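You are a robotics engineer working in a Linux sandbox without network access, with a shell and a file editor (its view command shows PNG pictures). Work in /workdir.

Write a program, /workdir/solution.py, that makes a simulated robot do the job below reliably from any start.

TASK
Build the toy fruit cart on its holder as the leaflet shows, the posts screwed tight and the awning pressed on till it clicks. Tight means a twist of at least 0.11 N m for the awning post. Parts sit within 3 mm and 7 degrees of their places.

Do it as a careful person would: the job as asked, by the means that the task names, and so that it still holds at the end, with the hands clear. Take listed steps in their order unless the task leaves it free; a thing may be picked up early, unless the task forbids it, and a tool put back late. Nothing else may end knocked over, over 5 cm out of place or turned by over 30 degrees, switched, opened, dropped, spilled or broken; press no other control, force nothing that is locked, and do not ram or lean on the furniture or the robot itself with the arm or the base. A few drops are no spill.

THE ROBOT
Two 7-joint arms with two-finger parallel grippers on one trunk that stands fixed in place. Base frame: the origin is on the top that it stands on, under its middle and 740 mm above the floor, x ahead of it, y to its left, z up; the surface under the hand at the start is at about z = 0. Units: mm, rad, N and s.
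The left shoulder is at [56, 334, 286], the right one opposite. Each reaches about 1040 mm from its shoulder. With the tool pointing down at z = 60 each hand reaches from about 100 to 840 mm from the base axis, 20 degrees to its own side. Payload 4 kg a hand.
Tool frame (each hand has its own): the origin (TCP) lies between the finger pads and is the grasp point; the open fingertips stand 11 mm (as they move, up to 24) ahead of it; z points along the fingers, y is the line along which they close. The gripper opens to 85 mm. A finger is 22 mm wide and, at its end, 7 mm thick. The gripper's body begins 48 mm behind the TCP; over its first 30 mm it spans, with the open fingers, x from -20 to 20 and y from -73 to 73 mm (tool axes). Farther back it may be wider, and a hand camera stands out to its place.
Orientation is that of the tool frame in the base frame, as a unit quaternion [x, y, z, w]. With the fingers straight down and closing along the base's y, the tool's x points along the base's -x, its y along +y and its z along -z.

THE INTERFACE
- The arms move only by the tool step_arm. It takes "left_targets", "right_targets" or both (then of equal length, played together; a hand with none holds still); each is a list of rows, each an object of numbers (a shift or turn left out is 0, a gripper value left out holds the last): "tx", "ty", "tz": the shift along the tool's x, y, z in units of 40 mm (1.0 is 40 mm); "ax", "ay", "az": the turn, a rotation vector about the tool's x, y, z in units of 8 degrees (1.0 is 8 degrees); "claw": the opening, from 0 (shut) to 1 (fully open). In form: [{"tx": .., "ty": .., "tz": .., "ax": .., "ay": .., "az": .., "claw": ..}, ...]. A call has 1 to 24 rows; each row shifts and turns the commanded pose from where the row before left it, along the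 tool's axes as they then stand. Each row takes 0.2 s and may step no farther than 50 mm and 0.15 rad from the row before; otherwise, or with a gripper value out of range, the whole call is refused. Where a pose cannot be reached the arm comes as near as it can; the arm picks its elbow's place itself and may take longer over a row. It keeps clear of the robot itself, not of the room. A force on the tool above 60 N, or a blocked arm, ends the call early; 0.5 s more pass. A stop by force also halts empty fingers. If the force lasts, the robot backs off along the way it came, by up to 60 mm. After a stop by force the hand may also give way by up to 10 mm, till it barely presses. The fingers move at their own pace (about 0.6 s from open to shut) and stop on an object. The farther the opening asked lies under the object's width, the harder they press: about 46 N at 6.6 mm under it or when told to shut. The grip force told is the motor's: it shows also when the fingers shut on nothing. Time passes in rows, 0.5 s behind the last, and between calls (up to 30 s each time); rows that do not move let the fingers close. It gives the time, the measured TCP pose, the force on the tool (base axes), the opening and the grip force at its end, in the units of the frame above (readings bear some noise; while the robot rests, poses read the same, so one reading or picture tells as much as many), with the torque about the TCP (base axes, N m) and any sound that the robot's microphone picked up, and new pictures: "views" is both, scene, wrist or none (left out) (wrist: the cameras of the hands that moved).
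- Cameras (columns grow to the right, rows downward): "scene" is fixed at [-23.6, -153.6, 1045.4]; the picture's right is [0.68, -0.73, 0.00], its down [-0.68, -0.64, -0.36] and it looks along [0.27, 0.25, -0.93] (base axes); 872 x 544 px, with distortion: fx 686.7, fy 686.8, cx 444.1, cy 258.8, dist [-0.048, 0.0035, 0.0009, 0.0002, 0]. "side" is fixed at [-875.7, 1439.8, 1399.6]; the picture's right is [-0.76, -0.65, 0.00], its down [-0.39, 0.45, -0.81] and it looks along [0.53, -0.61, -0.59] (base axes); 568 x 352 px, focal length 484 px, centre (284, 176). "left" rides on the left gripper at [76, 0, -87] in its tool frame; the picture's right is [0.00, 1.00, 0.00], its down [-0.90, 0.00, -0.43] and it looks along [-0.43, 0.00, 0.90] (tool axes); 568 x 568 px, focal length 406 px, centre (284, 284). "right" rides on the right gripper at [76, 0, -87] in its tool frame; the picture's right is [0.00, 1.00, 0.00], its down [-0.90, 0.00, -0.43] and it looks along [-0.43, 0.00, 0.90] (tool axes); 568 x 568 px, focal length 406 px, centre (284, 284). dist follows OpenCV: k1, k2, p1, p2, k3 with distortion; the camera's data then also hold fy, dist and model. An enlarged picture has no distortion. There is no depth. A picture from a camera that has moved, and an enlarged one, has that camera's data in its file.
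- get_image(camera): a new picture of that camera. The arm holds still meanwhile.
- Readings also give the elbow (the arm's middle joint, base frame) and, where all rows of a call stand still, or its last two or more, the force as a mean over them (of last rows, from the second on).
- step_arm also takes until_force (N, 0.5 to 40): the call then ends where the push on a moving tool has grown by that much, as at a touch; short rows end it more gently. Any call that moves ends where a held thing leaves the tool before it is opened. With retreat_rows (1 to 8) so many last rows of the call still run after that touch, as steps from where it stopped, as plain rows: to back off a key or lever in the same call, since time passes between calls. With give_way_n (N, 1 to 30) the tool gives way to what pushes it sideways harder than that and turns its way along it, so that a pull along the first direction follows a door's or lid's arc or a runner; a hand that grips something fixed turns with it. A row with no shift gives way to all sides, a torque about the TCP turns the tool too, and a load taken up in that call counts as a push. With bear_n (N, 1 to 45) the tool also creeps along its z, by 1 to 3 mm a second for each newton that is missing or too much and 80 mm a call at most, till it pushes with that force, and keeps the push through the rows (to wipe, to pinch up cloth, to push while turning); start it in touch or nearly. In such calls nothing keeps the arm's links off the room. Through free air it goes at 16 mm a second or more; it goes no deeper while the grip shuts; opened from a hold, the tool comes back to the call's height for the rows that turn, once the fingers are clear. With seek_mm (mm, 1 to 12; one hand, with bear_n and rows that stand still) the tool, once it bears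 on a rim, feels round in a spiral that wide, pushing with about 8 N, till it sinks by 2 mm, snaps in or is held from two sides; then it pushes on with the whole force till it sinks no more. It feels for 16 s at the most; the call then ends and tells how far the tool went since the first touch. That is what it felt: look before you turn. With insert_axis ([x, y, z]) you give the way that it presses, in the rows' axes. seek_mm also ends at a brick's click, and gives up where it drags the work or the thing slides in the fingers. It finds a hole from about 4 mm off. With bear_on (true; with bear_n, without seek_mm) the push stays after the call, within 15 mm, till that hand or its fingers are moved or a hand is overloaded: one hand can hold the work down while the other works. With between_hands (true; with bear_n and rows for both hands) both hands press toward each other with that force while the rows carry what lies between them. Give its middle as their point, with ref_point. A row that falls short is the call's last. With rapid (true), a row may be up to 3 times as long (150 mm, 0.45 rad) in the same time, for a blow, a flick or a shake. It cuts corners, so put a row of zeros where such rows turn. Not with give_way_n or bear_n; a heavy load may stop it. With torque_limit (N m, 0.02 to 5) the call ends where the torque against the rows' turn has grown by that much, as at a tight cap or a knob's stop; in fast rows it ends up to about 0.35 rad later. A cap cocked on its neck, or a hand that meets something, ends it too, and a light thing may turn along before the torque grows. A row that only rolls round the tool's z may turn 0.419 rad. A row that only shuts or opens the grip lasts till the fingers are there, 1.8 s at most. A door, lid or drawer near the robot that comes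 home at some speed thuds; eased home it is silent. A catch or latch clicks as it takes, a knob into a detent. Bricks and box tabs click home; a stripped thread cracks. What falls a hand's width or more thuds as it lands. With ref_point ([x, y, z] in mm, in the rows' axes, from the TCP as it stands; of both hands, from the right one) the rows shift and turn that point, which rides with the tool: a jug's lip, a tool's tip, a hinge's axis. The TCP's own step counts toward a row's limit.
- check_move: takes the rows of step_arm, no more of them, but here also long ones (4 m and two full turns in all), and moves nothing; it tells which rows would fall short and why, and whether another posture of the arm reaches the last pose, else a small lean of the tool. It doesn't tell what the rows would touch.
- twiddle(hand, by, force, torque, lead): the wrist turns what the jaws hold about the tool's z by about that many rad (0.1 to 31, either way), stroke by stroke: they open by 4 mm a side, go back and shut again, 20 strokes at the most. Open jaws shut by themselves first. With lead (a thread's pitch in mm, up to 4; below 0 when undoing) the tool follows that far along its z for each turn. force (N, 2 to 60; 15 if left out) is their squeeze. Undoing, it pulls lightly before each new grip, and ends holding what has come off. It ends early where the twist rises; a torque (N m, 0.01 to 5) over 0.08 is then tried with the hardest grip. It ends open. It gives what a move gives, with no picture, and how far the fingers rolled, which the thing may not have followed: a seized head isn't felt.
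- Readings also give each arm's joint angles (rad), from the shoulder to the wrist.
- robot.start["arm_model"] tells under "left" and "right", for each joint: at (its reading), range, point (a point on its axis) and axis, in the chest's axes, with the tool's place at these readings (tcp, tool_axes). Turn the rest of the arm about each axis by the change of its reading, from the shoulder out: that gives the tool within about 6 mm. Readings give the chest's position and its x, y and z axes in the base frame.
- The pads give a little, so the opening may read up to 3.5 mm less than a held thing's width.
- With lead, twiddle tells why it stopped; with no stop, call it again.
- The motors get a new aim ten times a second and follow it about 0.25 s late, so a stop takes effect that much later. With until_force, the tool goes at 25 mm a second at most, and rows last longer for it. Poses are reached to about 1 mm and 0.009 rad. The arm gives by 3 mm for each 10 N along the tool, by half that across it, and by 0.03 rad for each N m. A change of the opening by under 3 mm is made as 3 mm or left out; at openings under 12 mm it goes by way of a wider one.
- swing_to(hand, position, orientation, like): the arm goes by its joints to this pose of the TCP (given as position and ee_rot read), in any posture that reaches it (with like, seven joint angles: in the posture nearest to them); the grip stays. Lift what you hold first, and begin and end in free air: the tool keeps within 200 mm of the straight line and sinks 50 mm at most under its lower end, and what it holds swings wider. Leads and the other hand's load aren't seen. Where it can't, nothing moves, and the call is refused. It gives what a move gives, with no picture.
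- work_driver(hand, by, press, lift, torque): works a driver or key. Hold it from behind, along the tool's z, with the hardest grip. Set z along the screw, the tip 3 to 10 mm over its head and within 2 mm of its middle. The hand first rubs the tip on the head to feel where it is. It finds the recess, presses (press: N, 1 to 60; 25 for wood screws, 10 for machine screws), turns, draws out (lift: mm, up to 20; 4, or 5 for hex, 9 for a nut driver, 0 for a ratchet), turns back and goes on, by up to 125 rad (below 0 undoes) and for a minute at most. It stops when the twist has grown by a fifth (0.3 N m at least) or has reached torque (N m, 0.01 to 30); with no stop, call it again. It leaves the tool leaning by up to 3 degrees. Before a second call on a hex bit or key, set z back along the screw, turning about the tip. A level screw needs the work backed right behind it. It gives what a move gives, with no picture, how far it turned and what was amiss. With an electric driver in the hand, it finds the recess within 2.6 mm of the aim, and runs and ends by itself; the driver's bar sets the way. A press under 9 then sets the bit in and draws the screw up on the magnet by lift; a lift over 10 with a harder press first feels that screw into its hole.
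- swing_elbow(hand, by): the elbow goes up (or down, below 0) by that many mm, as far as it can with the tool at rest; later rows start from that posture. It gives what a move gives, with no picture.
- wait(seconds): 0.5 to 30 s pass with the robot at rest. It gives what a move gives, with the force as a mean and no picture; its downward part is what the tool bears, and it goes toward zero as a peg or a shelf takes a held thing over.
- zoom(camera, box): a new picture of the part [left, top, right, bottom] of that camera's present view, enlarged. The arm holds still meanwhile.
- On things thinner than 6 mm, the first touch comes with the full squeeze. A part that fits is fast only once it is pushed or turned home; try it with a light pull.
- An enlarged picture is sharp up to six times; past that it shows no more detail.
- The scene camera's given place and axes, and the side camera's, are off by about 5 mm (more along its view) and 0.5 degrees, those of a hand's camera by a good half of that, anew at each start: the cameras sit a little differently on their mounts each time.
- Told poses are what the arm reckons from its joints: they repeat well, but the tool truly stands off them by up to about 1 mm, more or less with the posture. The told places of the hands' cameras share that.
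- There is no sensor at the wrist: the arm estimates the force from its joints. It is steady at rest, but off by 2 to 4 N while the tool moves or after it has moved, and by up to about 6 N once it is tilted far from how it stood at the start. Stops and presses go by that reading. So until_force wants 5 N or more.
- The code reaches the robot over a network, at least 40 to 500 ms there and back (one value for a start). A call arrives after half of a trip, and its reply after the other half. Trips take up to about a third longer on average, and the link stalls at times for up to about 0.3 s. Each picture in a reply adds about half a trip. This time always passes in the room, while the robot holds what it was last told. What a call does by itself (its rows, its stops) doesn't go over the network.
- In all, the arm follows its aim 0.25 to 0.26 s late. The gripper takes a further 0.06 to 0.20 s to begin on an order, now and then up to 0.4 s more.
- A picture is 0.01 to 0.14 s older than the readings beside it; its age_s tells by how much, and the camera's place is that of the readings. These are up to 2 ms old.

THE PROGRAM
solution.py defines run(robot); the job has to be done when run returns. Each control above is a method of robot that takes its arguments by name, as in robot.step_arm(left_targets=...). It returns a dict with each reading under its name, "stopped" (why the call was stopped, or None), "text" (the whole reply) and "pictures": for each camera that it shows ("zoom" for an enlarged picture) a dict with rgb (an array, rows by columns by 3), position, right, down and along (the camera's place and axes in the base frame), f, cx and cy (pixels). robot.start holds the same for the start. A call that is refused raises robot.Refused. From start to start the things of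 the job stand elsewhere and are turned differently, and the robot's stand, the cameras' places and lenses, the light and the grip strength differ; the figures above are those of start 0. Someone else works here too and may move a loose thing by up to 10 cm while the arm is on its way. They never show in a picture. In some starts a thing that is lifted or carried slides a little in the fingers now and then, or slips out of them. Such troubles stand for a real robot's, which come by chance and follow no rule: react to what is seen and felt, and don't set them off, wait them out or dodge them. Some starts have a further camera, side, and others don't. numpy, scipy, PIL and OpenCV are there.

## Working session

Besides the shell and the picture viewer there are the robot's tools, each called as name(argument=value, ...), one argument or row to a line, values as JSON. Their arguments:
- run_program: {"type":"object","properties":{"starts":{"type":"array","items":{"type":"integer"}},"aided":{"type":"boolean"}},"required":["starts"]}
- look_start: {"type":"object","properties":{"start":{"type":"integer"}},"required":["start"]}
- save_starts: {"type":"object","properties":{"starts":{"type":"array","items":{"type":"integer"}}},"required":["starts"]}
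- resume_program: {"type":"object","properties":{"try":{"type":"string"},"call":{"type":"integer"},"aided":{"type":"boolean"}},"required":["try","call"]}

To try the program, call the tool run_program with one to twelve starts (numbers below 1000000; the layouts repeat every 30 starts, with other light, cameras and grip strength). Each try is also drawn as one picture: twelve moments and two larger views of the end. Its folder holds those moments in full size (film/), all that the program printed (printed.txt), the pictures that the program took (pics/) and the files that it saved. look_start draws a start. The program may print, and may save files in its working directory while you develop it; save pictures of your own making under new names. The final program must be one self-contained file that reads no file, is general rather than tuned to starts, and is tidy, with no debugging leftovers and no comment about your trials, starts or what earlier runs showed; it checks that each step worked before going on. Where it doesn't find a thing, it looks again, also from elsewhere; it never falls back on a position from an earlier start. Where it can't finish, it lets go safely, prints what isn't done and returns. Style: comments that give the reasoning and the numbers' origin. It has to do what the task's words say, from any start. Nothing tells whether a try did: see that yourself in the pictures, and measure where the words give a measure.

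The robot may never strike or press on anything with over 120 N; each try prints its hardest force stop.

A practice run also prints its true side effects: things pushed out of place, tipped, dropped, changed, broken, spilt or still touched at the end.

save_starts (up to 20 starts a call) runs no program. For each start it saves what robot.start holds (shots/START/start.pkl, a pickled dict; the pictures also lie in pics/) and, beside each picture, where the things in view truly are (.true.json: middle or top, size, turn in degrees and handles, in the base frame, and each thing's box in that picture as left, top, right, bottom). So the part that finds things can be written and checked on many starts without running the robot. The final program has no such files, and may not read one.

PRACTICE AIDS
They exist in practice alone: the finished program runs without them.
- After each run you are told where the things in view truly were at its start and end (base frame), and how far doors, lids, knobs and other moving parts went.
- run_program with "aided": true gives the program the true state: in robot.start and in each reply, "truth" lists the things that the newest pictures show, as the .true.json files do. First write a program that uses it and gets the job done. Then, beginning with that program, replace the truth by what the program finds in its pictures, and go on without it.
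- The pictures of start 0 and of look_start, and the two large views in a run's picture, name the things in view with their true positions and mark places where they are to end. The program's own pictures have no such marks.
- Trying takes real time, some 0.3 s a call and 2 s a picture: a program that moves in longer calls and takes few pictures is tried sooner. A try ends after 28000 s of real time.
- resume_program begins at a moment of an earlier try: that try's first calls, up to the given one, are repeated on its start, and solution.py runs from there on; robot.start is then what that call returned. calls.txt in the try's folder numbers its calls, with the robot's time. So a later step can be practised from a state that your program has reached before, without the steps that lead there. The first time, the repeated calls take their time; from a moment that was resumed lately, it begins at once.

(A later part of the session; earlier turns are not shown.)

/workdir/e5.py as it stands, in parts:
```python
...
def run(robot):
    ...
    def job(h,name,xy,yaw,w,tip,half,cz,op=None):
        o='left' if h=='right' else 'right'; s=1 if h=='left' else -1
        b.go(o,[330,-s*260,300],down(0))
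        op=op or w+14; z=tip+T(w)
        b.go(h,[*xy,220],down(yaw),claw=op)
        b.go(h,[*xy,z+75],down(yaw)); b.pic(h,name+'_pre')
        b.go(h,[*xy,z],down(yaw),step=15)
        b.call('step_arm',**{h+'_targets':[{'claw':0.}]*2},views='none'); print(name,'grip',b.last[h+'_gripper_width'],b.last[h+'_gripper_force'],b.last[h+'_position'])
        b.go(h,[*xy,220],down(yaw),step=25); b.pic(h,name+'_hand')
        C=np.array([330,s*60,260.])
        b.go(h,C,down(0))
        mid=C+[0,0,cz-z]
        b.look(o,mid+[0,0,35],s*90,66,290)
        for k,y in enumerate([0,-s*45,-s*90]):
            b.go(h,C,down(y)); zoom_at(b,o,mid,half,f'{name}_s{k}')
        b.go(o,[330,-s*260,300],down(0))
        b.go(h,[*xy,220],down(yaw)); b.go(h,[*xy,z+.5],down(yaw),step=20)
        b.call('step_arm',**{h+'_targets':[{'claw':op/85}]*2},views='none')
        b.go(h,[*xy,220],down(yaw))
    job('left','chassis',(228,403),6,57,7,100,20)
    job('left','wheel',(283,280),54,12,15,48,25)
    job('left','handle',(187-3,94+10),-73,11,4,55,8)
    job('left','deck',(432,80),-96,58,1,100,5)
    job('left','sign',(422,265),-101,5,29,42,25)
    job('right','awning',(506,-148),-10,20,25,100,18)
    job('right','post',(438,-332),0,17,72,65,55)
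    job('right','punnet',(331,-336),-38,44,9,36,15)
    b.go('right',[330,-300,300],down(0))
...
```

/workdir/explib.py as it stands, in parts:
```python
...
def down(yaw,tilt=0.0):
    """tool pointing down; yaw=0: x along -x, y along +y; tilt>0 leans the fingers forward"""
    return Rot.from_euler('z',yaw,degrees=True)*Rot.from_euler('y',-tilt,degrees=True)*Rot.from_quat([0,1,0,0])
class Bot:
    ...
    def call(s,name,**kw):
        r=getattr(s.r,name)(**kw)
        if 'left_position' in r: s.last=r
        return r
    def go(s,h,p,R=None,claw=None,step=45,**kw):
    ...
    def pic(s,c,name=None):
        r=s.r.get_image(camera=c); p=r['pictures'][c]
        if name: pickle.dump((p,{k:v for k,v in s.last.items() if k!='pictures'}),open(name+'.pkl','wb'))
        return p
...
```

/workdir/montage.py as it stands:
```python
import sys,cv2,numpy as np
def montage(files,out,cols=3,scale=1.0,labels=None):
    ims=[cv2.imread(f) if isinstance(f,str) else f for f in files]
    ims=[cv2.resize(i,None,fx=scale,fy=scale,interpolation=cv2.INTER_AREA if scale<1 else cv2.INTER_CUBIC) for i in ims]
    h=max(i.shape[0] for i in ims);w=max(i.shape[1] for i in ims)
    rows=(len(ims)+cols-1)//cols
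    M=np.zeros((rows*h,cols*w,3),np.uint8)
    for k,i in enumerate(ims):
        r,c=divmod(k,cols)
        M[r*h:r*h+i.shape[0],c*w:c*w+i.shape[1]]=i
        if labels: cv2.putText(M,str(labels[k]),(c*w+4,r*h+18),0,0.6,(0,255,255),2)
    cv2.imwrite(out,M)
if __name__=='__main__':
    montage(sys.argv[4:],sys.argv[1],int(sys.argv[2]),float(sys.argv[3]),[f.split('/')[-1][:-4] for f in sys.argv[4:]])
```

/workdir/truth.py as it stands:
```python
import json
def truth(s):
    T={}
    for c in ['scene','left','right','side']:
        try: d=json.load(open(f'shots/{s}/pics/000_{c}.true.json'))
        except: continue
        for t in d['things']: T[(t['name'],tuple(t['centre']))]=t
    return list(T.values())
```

View /workdir/v/a.png

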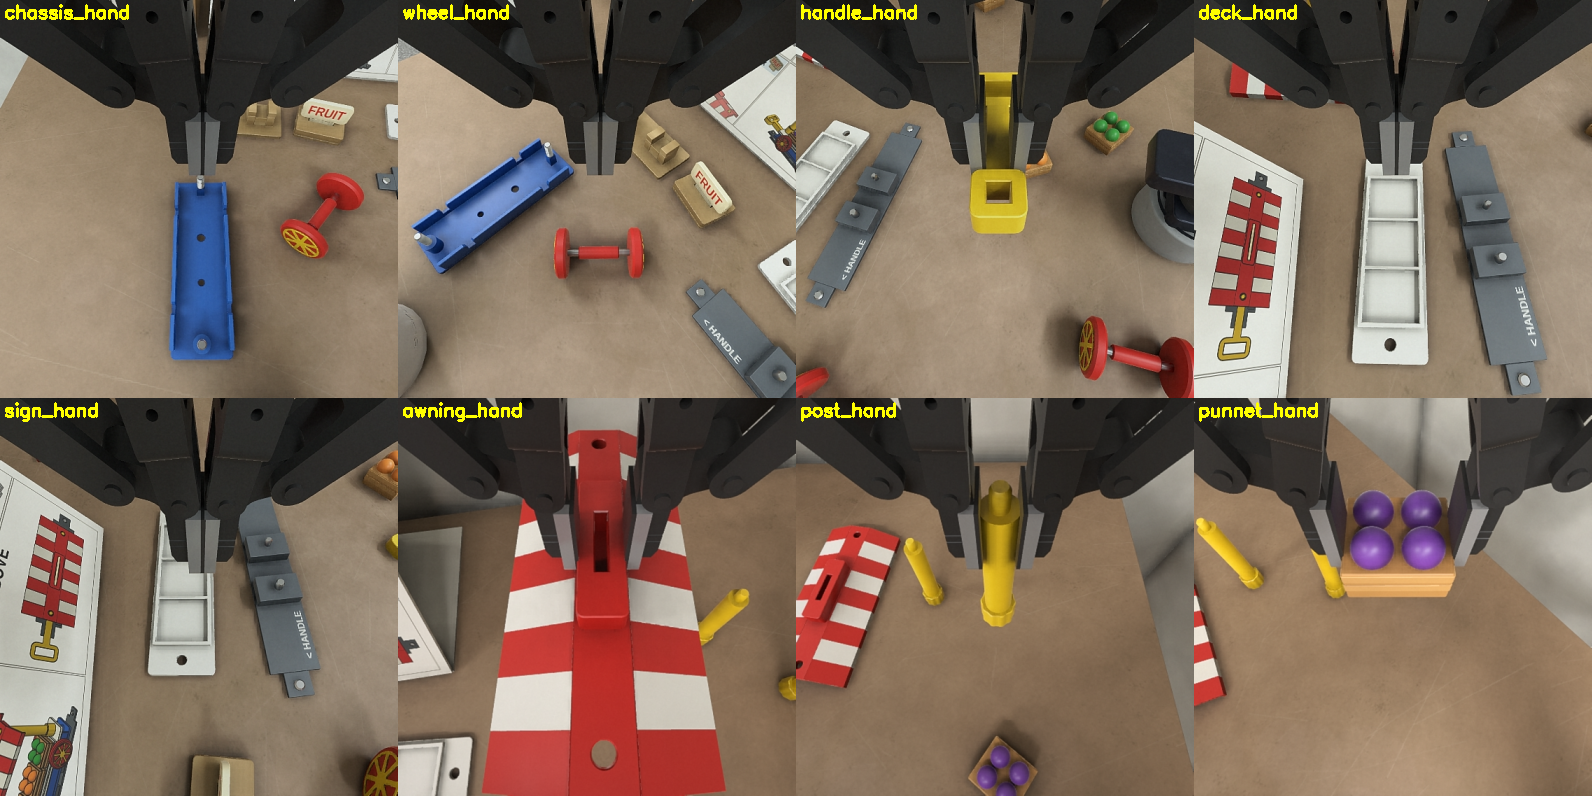

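View /workdir/v/b.png

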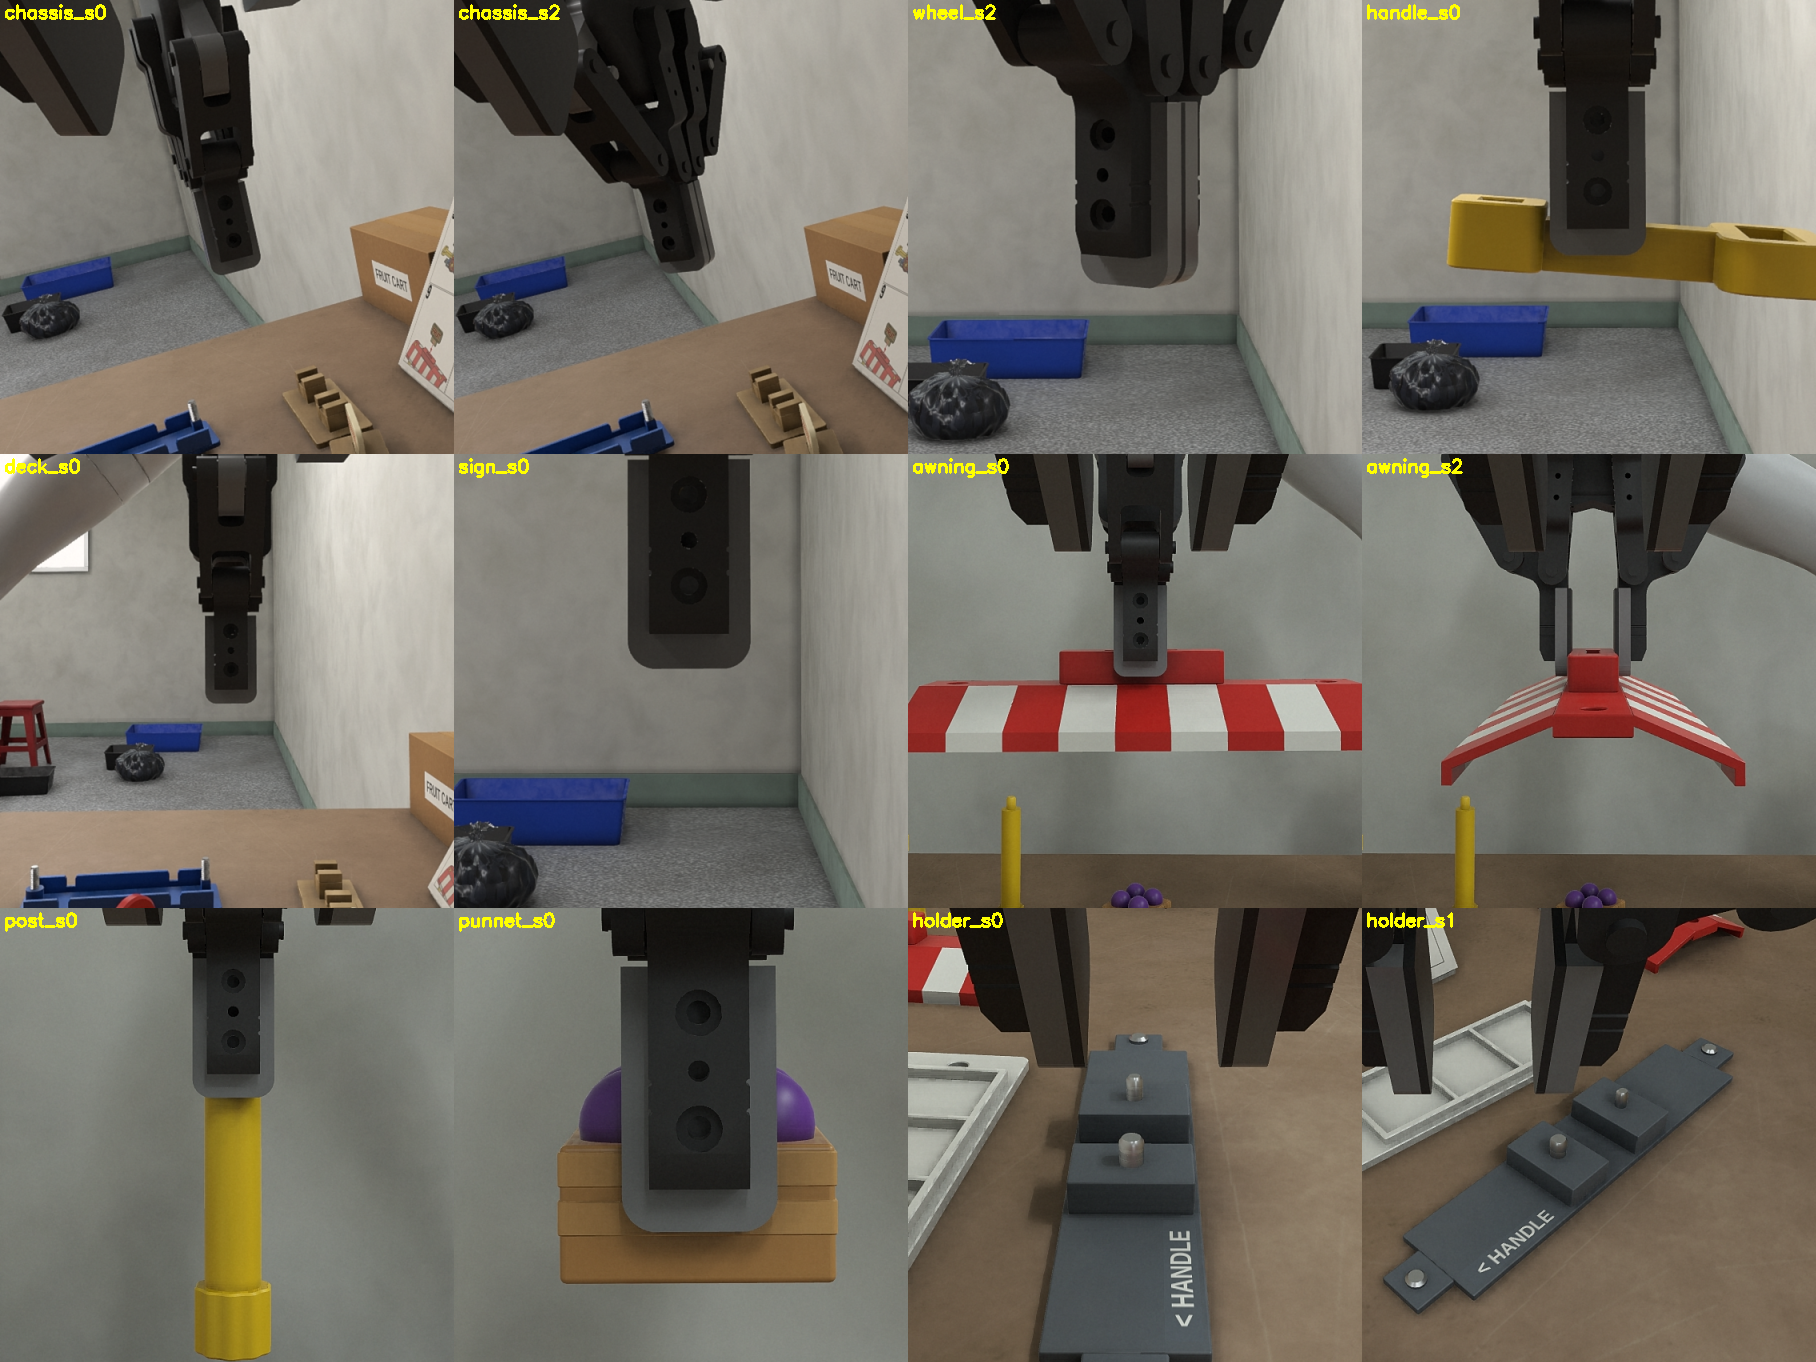

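```bash
cd /workdir; python3 -c "
from truth import *
import numpy as np
for s in range(30):
    o=[]
    for t in truth(s):
        if t['name'] in('leaflet','taped carton','wheel rest','sign rest'): continue
        x,y,_=t['centre']; l=np.hypot(x-60,y-330); r=np.hypot(x-60,y+330)
        if min(l,r)<255 or np.hypot(x,y)<170:
            az=np.degrees(np.arctan2(y-(330 if l<r else -330),x-60))
            o.append(f\"{t['name'].split()[0 if 'pun' in t['name'] or 'wheel' in t['name'] else -1]}({x:.0f},{y:.0f}) L{l:.0f} R{r:.0f} O{np.hypot(x,y):.0f} rel{(t['yaw']-az+90)%180-90:.0f}\")
    print(s,'; '.join(o))
"
python3 - <<'E'
s=open('/workdir/e5.py').read()
i=s.index("    job('left','chassis'")
s=s[:i]+"""    for h in ('left','right'):
        r=b.call('swing_elbow',hand=h,by=300); print(r['text'][-200:], r[h+'_joint angles'], r[h+'_elbow'])
    job('left','chassis',(307,241),92,57,7,100,20)
    job('left','wheel',(420,373),15,12,15,48,25)
    job('right','deck',(459,-172),-87,58,1,100,5)
    job('left','sign',(382,153),97,5,29,42,25)
"""
s=s.replace("C=np.array([330,s*60,260.])","C=np.array([350,s*150,260.])").replace("b.go(o,[330,-s*260,300],down(0))","b.go(o,[330,-s*260,300],down(0),claw=85); print(o,b.last[o+'_joint angles'],b.last[o+'_elbow'])").replace("[0,-s*45,-s*90]","[0,s*45,s*90]").replace("b.pic(h,name+'_pre')","b.pic(h,name+'_pre'); print(h,b.last[h+'_joint angles'],b.last[h+'_elbow'])")
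open('/workdir/e6.py','w').write(s)
E
cat explib.py e6.py > solution.py
```

```text
0 chassis(228,403) L183 R752 O463 rel-17; wheel(283,280) L229 R649 O398 rel67; wheel(43,156) L175 R486 O162 rel9; green(92,-95) L426 R237 O132 rel66
1 chassis(265,375) L210 R734 O459 rel-89; wheel(266,188) L250 R557 O326 rel82; handle(128,39) L299 R375 O134 rel18; orange(96,-175) L506 R159 O200 rel18; green(216,-250) L601 R175 O330 rel-5; post(281,-389) L752 R229 O480 rel-82; post(241,-338) L692 R181 O415 rel88
2 chassis(207,241) L172 R590 O318 rel-73; post(307,-300) L677 R249 O429 rel79
3 orange(183,-236) L579 R155 O299 rel-4; green(263,-373) L732 R208 O456 rel24
4 chassis(237,315) L178 R669 O394 rel-66; handle(251,166) L252 R532 O301 rel61; orange(219,-236) L588 R185 O322 rel-40
5 chassis(245,260) L198 R618 O357 rel-24; handle(119,130) L209 R464 O176 rel78; purple(188,-391) L732 R142 O434 rel35; orange(48,-158) L488 R172 O165 rel-23; green(209,-222) L572 R184 O305 rel-64
6 wheel(76,169) L162 R499 O185 rel-8; handle(95,-3) L335 R329 O95 rel20; purple(178,-172) L516 R197 O248 rel-17; orange(216,-323) L671 R156 O389 rel-13
7 chassis(292,271) L239 R644 O398 rel-74; handle(167,255) L131 R595 O305 rel-36; purple(215,-308) L657 R157 O376 rel48; green(171,-146) L489 R215 O225 rel-51; post(295,-330) L701 R235 O443 rel-56
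8 chassis(264,219) L232 R586 O343 rel-62; wheel(243,468) L229 R819 O527 rel-46; wheel(74,185) L146 R515 O199 rel86; handle(123,-57) L392 R280 O136 rel-25; orange(114,39) L296 R373 O120 rel-27; green(72,-153) L483 R177 O169 rel26
9 wheel(198,121) L250 R472 O232 rel90; wheel(64,124) L206 R454 O140 rel13; handle(219,297) L162 R647 O369 rel3; purple(183,-334) L675 R123 O381 rel66; green(131,-80) L416 R260 O153 rel-18
10 chassis(243,457) L223 R808 O518 rel-77; wheel(262,242) L220 R607 O357 rel-22; purple(174,107) L250 R452 O204 rel41; orange(201,-245) L592 R165 O317 rel68
11 wheel(182,360) L126 R701 O403 rel39
12 wheel(277,362) L219 R725 O456 rel36; handle(239,211) L215 R570 O319 rel-63; purple(170,-134) L477 R225 O216 rel79
13 chassis(182,312) L123 R653 O361 rel-88; wheel(-22,208) L147 R544 O209 rel-36; handle(154,-59) L400 R287 O165 rel-66; purple(194,-139) L488 R233 O239 rel25; orange(163,-366) L704 R109 O401 rel-39; green(242,-307) L662 R183 O391 rel35
14 chassis(311,297) L253 R675 O430 rel-88; handle(184,278) L134 R621 O333 rel8; green(244,-266) L624 R195 O361 rel-19
15 chassis(225,331) L165 R681 O400 rel27; handle(167,20) L328 R366 O168 rel-30; orange(124,-105) L440 R234 O162 rel-36
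16 chassis(213,239) L178 R589 O320 rel8; purple(166,6) L341 R352 O166 rel-66; green(283,-392) L756 R231 O483 rel33
17 chassis(145,140) L208 R478 O202 rel-20; wheel(217,409) L176 R755 O463 rel-67; wheel(261,273) L209 R636 O378 rel-4; green(222,-232) L585 R189 O321 rel22; post(306,-283) L661 R250 O417 rel81
18 chassis(230,287) L175 R640 O368 rel-7; purple(67,-173) L503 R157 O186 rel-64; green(214,-377) L724 R161 O434 rel-33; post(294,-402) L768 R245 O498 rel-58
19 chassis(239,291) L183 R646 O377 rel84; handle(105,37) L296 R370 O111 rel-48; purple(224,-307) L658 R166 O380 rel31
20 chassis(302,328) L242 R701 O446 rel87; wheel(198,331) L138 R675 O386 rel-51
21 wheel(195,354) L137 R697 O404 rel-27; handle(148,81) L264 R420 O169 rel-29; orange(163,-34) L378 R313 O167 rel-57
22 chassis(243,255) L198 R613 O352 rel-70; handle(13,138) L198 R470 O139 rel-23; orange(141,-26) L365 R315 O143 rel6; green(205,-267) L614 R158 O337 rel65; post(258,-224) L588 R225 O342 rel51
23 chassis(169,221) L154 R562 O278 rel-52; green(140,-222) L558 R134 O262 rel68
24 chassis(239,340) L179 R693 O416 rel88; wheel(221,159) L235 R515 O272 rel-37; purple(280,-243) L614 R237 O371 rel-45
25 chassis(206,377) L153 R722 O430 rel79; handle(20,135) L199 R467 O136 rel30; orange(207,-136) L489 R243 O248 rel-4; green(280,-275) L644 R227 O392 rel-4
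26 chassis(144,69) L274 R408 O160 rel9; wheel(245,297) L188 R654 O385 rel73; orange(259,-263) L625 R210 O369 rel77
27 chassis(172,404) L134 R742 O439 rel71; wheel(159,210) L156 R549 O263 rel79; handle(116,28) L307 R362 O119 rel12; purple(178,-314) L655 R119 O361 rel83; green(54,-203) L533 R127 O210 rel74; post(229,-197) L553 R215 O302 rel42
28 handle(191,159) L215 R506 O249 rel88; green(299,-359) L729 R241 O467 rel86
29 chassis(224,400) L178 R748 O458 rel-25
```

run_program(
  starts=[3],
)

```text
start 3: the program ran to its end; ended at 137 s after 86 calls; force stops 0; side effects: none; picture: runs/008_start3/film.png
truly, at the start (base frame, mm): cart chassis middle [307.0, 241.0, 21.0], turned -88.0 degrees; wheel set middle [459.0, 248.0, 26.0], turned -93.0 degrees; wheel set middle [420.0, 373.0, 25.0], turned 105.0 degrees; pull handle middle [243.0, 54.0, 8.0], turned 83.0 degrees; cart deck middle [459.0, -172.0, 5.0], turned -87.0 degrees; purple fruit punnet middle [316.0, -492.0, 15.0], turned 80.0 degrees; orange fruit punnet middle [183.0, -236.0, 15.0], turned -147.0 degrees; green fruit punnet middle [263.0, -373.0, 15.0], turned 12.0 degrees; fruit sign middle [382.0, 153.0, 25.0], turned -83.0 degrees; awning post middle [360.0, -329.0, 55.0], turned -70.0 degrees; awning post middle [433.0, -448.0, 55.0], turned -103.0 degrees; striped awning middle [597.0, -377.0, 18.0], turned -13.0 degrees; leaflet middle [618.0, 38.0, 133.0], turned -91.0 degrees; sign rest middle [382.0, 153.0, 7.0], turned -83.0 degrees; wheel rest middle [458.0, 213.0, 15.0], turned -93.0 degrees; taped carton middle [650.0, 420.0, 55.0], turned -88.0 degrees
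truly, at the end (base frame, mm): cart chassis middle [307.0, 242.0, 21.0], turned -88.0 degrees; wheel set middle [459.0, 248.0, 26.0], turned -93.0 degrees; wheel set middle [420.0, 372.0, 25.0], turned 105.0 degrees; pull handle middle [243.0, 54.0, 8.0], turned 83.0 degrees; cart deck middle [458.0, -171.0, 5.0], turned -87.0 degrees; purple fruit punnet middle [316.0, -492.0, 15.0], turned 80.0 degrees; orange fruit punnet middle [183.0, -236.0, 15.0], turned -147.0 degrees; green fruit punnet middle [263.0, -373.0, 15.0], turned 12.0 degrees; fruit sign middle [382.0, 152.0, 25.0], turned -83.0 degrees; awning post middle [360.0, -329.0, 55.0], turned -70.0 degrees; awning post middle [433.0, -448.0, 55.0], turned -103.0 degrees; striped awning middle [597.0, -377.0, 18.0], turned -13.0 degrees; sign rest middle [382.0, 152.0, 7.0], turned -83.0 degrees; wheel rest middle [458.0, 213.0, 15.0], turned -93.0 degrees; leaflet middle [618.0, 38.0, 133.0], turned -91.0 degrees; taped carton middle [650.0, 420.0, 55.0], turned -88.0 degrees
0.18] F [1.9, -1.9, 0.7] w 85.1 t 87.3
right -> [ 350. -150.  260.] err [-0.5  0.2 -0.4] [ 0.23 -0.11 -0.11] F [1.0, -2.0, -0.2] w 57.8 t 88.1
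right -> [ 350. -150.  260.] err [0.2 0.  0.6] [-0.04 -0.11  0.23] F [-1.1, -0.9, -0.1] w 57.8 t 90.0
right -> [ 350. -150.  260.] err [ 0.5  0.  -0.7] [ 0.   -0.16 -0.  ] F [0.6, -0.5, -0.4] w 57.8 t 91.9
left -> [330. 260. 300.] err [-0.4 -0.7 -0.1] [ 0.11  0.34 -0.34] F [-0.2, 1.1, 0.6] w 85.1 t 96.2
left [2.014, -0.55, 1.173, 1.955, 0.504, 1.443, 2.175] [160.1, 519.9, 648.1]
right -> [ 459. -172.  220.] err [0. 0. 0.] [ 0.   -0.16 -0.32] F [-0.7, -1.0, 0.0] w 57.8 t 97.5
right -> [ 459.  -172.    20.9] err [-0.8 -0.1  0.5] [-0.    0.16  0.24] F [-0.3, -0.5, -1.9] w 57.8 t 100.1
right -> [ 459. -172.  220.] err [0.  0.1 0.2] [ 0.08  0.08 -0.25] F [-0.2, -2.1, -1.3] w 72.3 t 103.0
right -> [ 330. -260.  300.] err [ 0.2 -0.9 -1. ] [ 0.23 -0.11  0.34] F [-0.7, -1.6, 1.2] w 85.1 t 105.8
right [2.128, -0.702, 1.1, 1.96, 0.613, 1.548, 1.99] [209.1, -552.0, 610.8]
left -> [382. 153. 220.] err [0.6 0.  0. ] [-0.09  0.08  0.38] F [0.9, 1.0, 0.7] w 18.5 t 109.0
left -> [382.  153.  127.9] err [0.4 0.5 1.2] [ 0.01 -0.16 -0.11] F [0.1, 1.0, 0.6] w 18.5 t 111.0
left [2.911, -0.555, 2.192, 2.058, 0.618, 0.838, 0.367] [275.1, 365.0, 645.9]
left -> [382.  153.   52.9] err [-0.5 -0.4  0. ] [-0.   -0.   -0.11] F [0.5, 1.8, 0.9] w 18.5 t 112.8
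sign grip 5.0 44.6 [381.2, 152.7, 52.5]
left -> [382. 153. 220.] err [0.2 0.4 0.3] [-0.   -0.   -0.03] F [-0.3, 0.8, -0.4] w 5.0 t 116.2
left -> [350. 150. 260.] err [ 0.2 -0.8  1. ] [ 0.    0.34 -0.11] F [1.4, 1.6, 0.3] w 5.0 t 119.5
right -> [350.  -29.6 293.8] err [ 0.3  0.6 -0.9] [-0.01  0.14  0.09] F [-0.7, -4.5, 0.1] w 85.1 t 122.9
left -> [350. 150. 260.] err [-0.1 -0.3 -0.2] [-0.11 -0.46  0.  ] F [1.4, 1.6, 0.4] w 5.0 t 123.7
left -> [350. 150. 260.] err [-0.4  0.1 -0.2] [0.17 0.19 0.03] F [0.9, -0.4, 0.1] w 5.0 t 125.7
left -> [350. 150. 260.] err [ 0.7 -0.5  0. ] [-0.16 -0.16  0.  ] F [0.6, 1.3, -0.4] w 5.0 t 127.6
right -> [ 330. -260.  300.] err [0.  0.5 0.7] [ 0.11 -0.46  0.11] F [0.9, -2.1, 0.7] w 85.1 t 131.1
right [2.124, -0.691, 1.096, 1.96, 0.611, 1.545, 1.986] [206.0, -550.1, 614.1]
left -> [382. 153. 220.] err [-0.5 -0.8 -0.8] [0.32 0.02 0.29] F [0.0, 0.3, 0.2] w 5.0 t 132.1
left -> [382.  153.   53.4] err [-0.2  0.1  0.5] [-0.16 -0.01 -0.19] F [0.5, 1.6, 0.4] w 5.0 t 134.5
left -> [382. 153. 220.] err [ 0.1  0.7 -0.3] [-0.23 -0.26 -0.03] F [1.0, 0.5, -1.3] w 18.8 t 137.1
```

```bash
cd /workdir; grep -v -- "->" runs/008_start3/printed.txt | cut -c1-200; python3 -c "
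import pickle,numpy as np
from montage import *
def L(n): return pickle.load(open(f'runs/008_start3/{n}.pkl','rb'))[0]['rgb'][::-1,::-1,::-1].copy()
N=['chassis_s0','chassis_s2','wheel_s0','wheel_s2','deck_s0','sign_s0']+[a+'_hand' for a in ['chassis','wheel','deck','sign']]+['chassis_s1','sign_s1']
montage([L(n) for n in N],'v/a.png',4,.8,N)
"
```

```text
t_joint angles: [2.105, -0.555, 1.29, 1.775, 0.532, 1.541, 2.262]
right_elbow: [178.7, -512.1, 646.1]
chest position: [0.1, -0.1, 285.8]
chest axes: [[1.0, 0.0, 0.0], [0.0, 1.0, 0.0], [0.0, 0.0, 1.0]] [0.339, 0.396, -0.269, 1.555, 0.11, 1.204, 2.515] [214.0, 282.0, 674.9]
]
right_elbow: [93.0, -388.9, 701.1]
right hand out of reach, approached as far as the arm can: row 1
chest position: [0.1, -0.1, 285.8]
chest axes: [[1.0, 0.0, 0.0], [0.0, 1.0, 0.0], [0.0, 0.0, 1.0]] [1.901, -0.175, 1.546, 1.777, 0.178, 1.372, 2.749] [93.0, -388.9, 701.1]
right [1.663, -0.258, 1.168, 1.958, 0.248, 1.292, 2.564] [79.0, -429.9, 694.0]
left [0.344, 0.286, 0.002, 2.377, 0.002, 0.482, 1.192] [173.0, 294.9, 690.0]
chassis grip 58.1 47.1 [307.3, 241.6, 27.0]
right [2.014, -0.572, 1.152, 1.958, 0.522, 1.452, 2.149] [164.2, -526.9, 642.8]
right [2.03, -0.569, 1.168, 1.955, 0.52, 1.452, 2.15] [166.1, -524.1, 644.0]
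left [-0.103, 0.414, 0.023, 2.068, -0.009, 0.66, 3.009] [228.0, 353.1, 670.9]
wheel grip 11.9 47.6 [420.1, 372.7, 39.5]
right [2.014, -0.562, 1.166, 1.951, 0.513, 1.447, 2.164] [162.1, -523.8, 645.0]
left [-0.611, -0.035, -0.819, 1.906, -0.023, 1.264, 2.944] [39.9, 325.0, 706.1]
right [2.93, -0.707, 2.327, 1.887, 0.675, 0.855, 0.668] [327.2, -371.1, 609.0]
deck grip 57.8 47.9 [458.6, -172.9, 20.7]
left [2.014, -0.55, 1.173, 1.955, 0.504, 1.443, 2.175] [160.1, 519.9, 648.1]
right [2.128, -0.702, 1.1, 1.96, 0.613, 1.548, 1.99] [209.1, -552.0, 610.8]
left [2.911, -0.555, 2.192, 2.058, 0.618, 0.838, 0.367] [275.1, 365.0, 645.9]
sign grip 5.0 44.6 [381.2, 152.7, 52.5]
right [2.124, -0.691, 1.096, 1.96, 0.611, 1.545, 1.986] [206.0, -550.1, 614.1]
```

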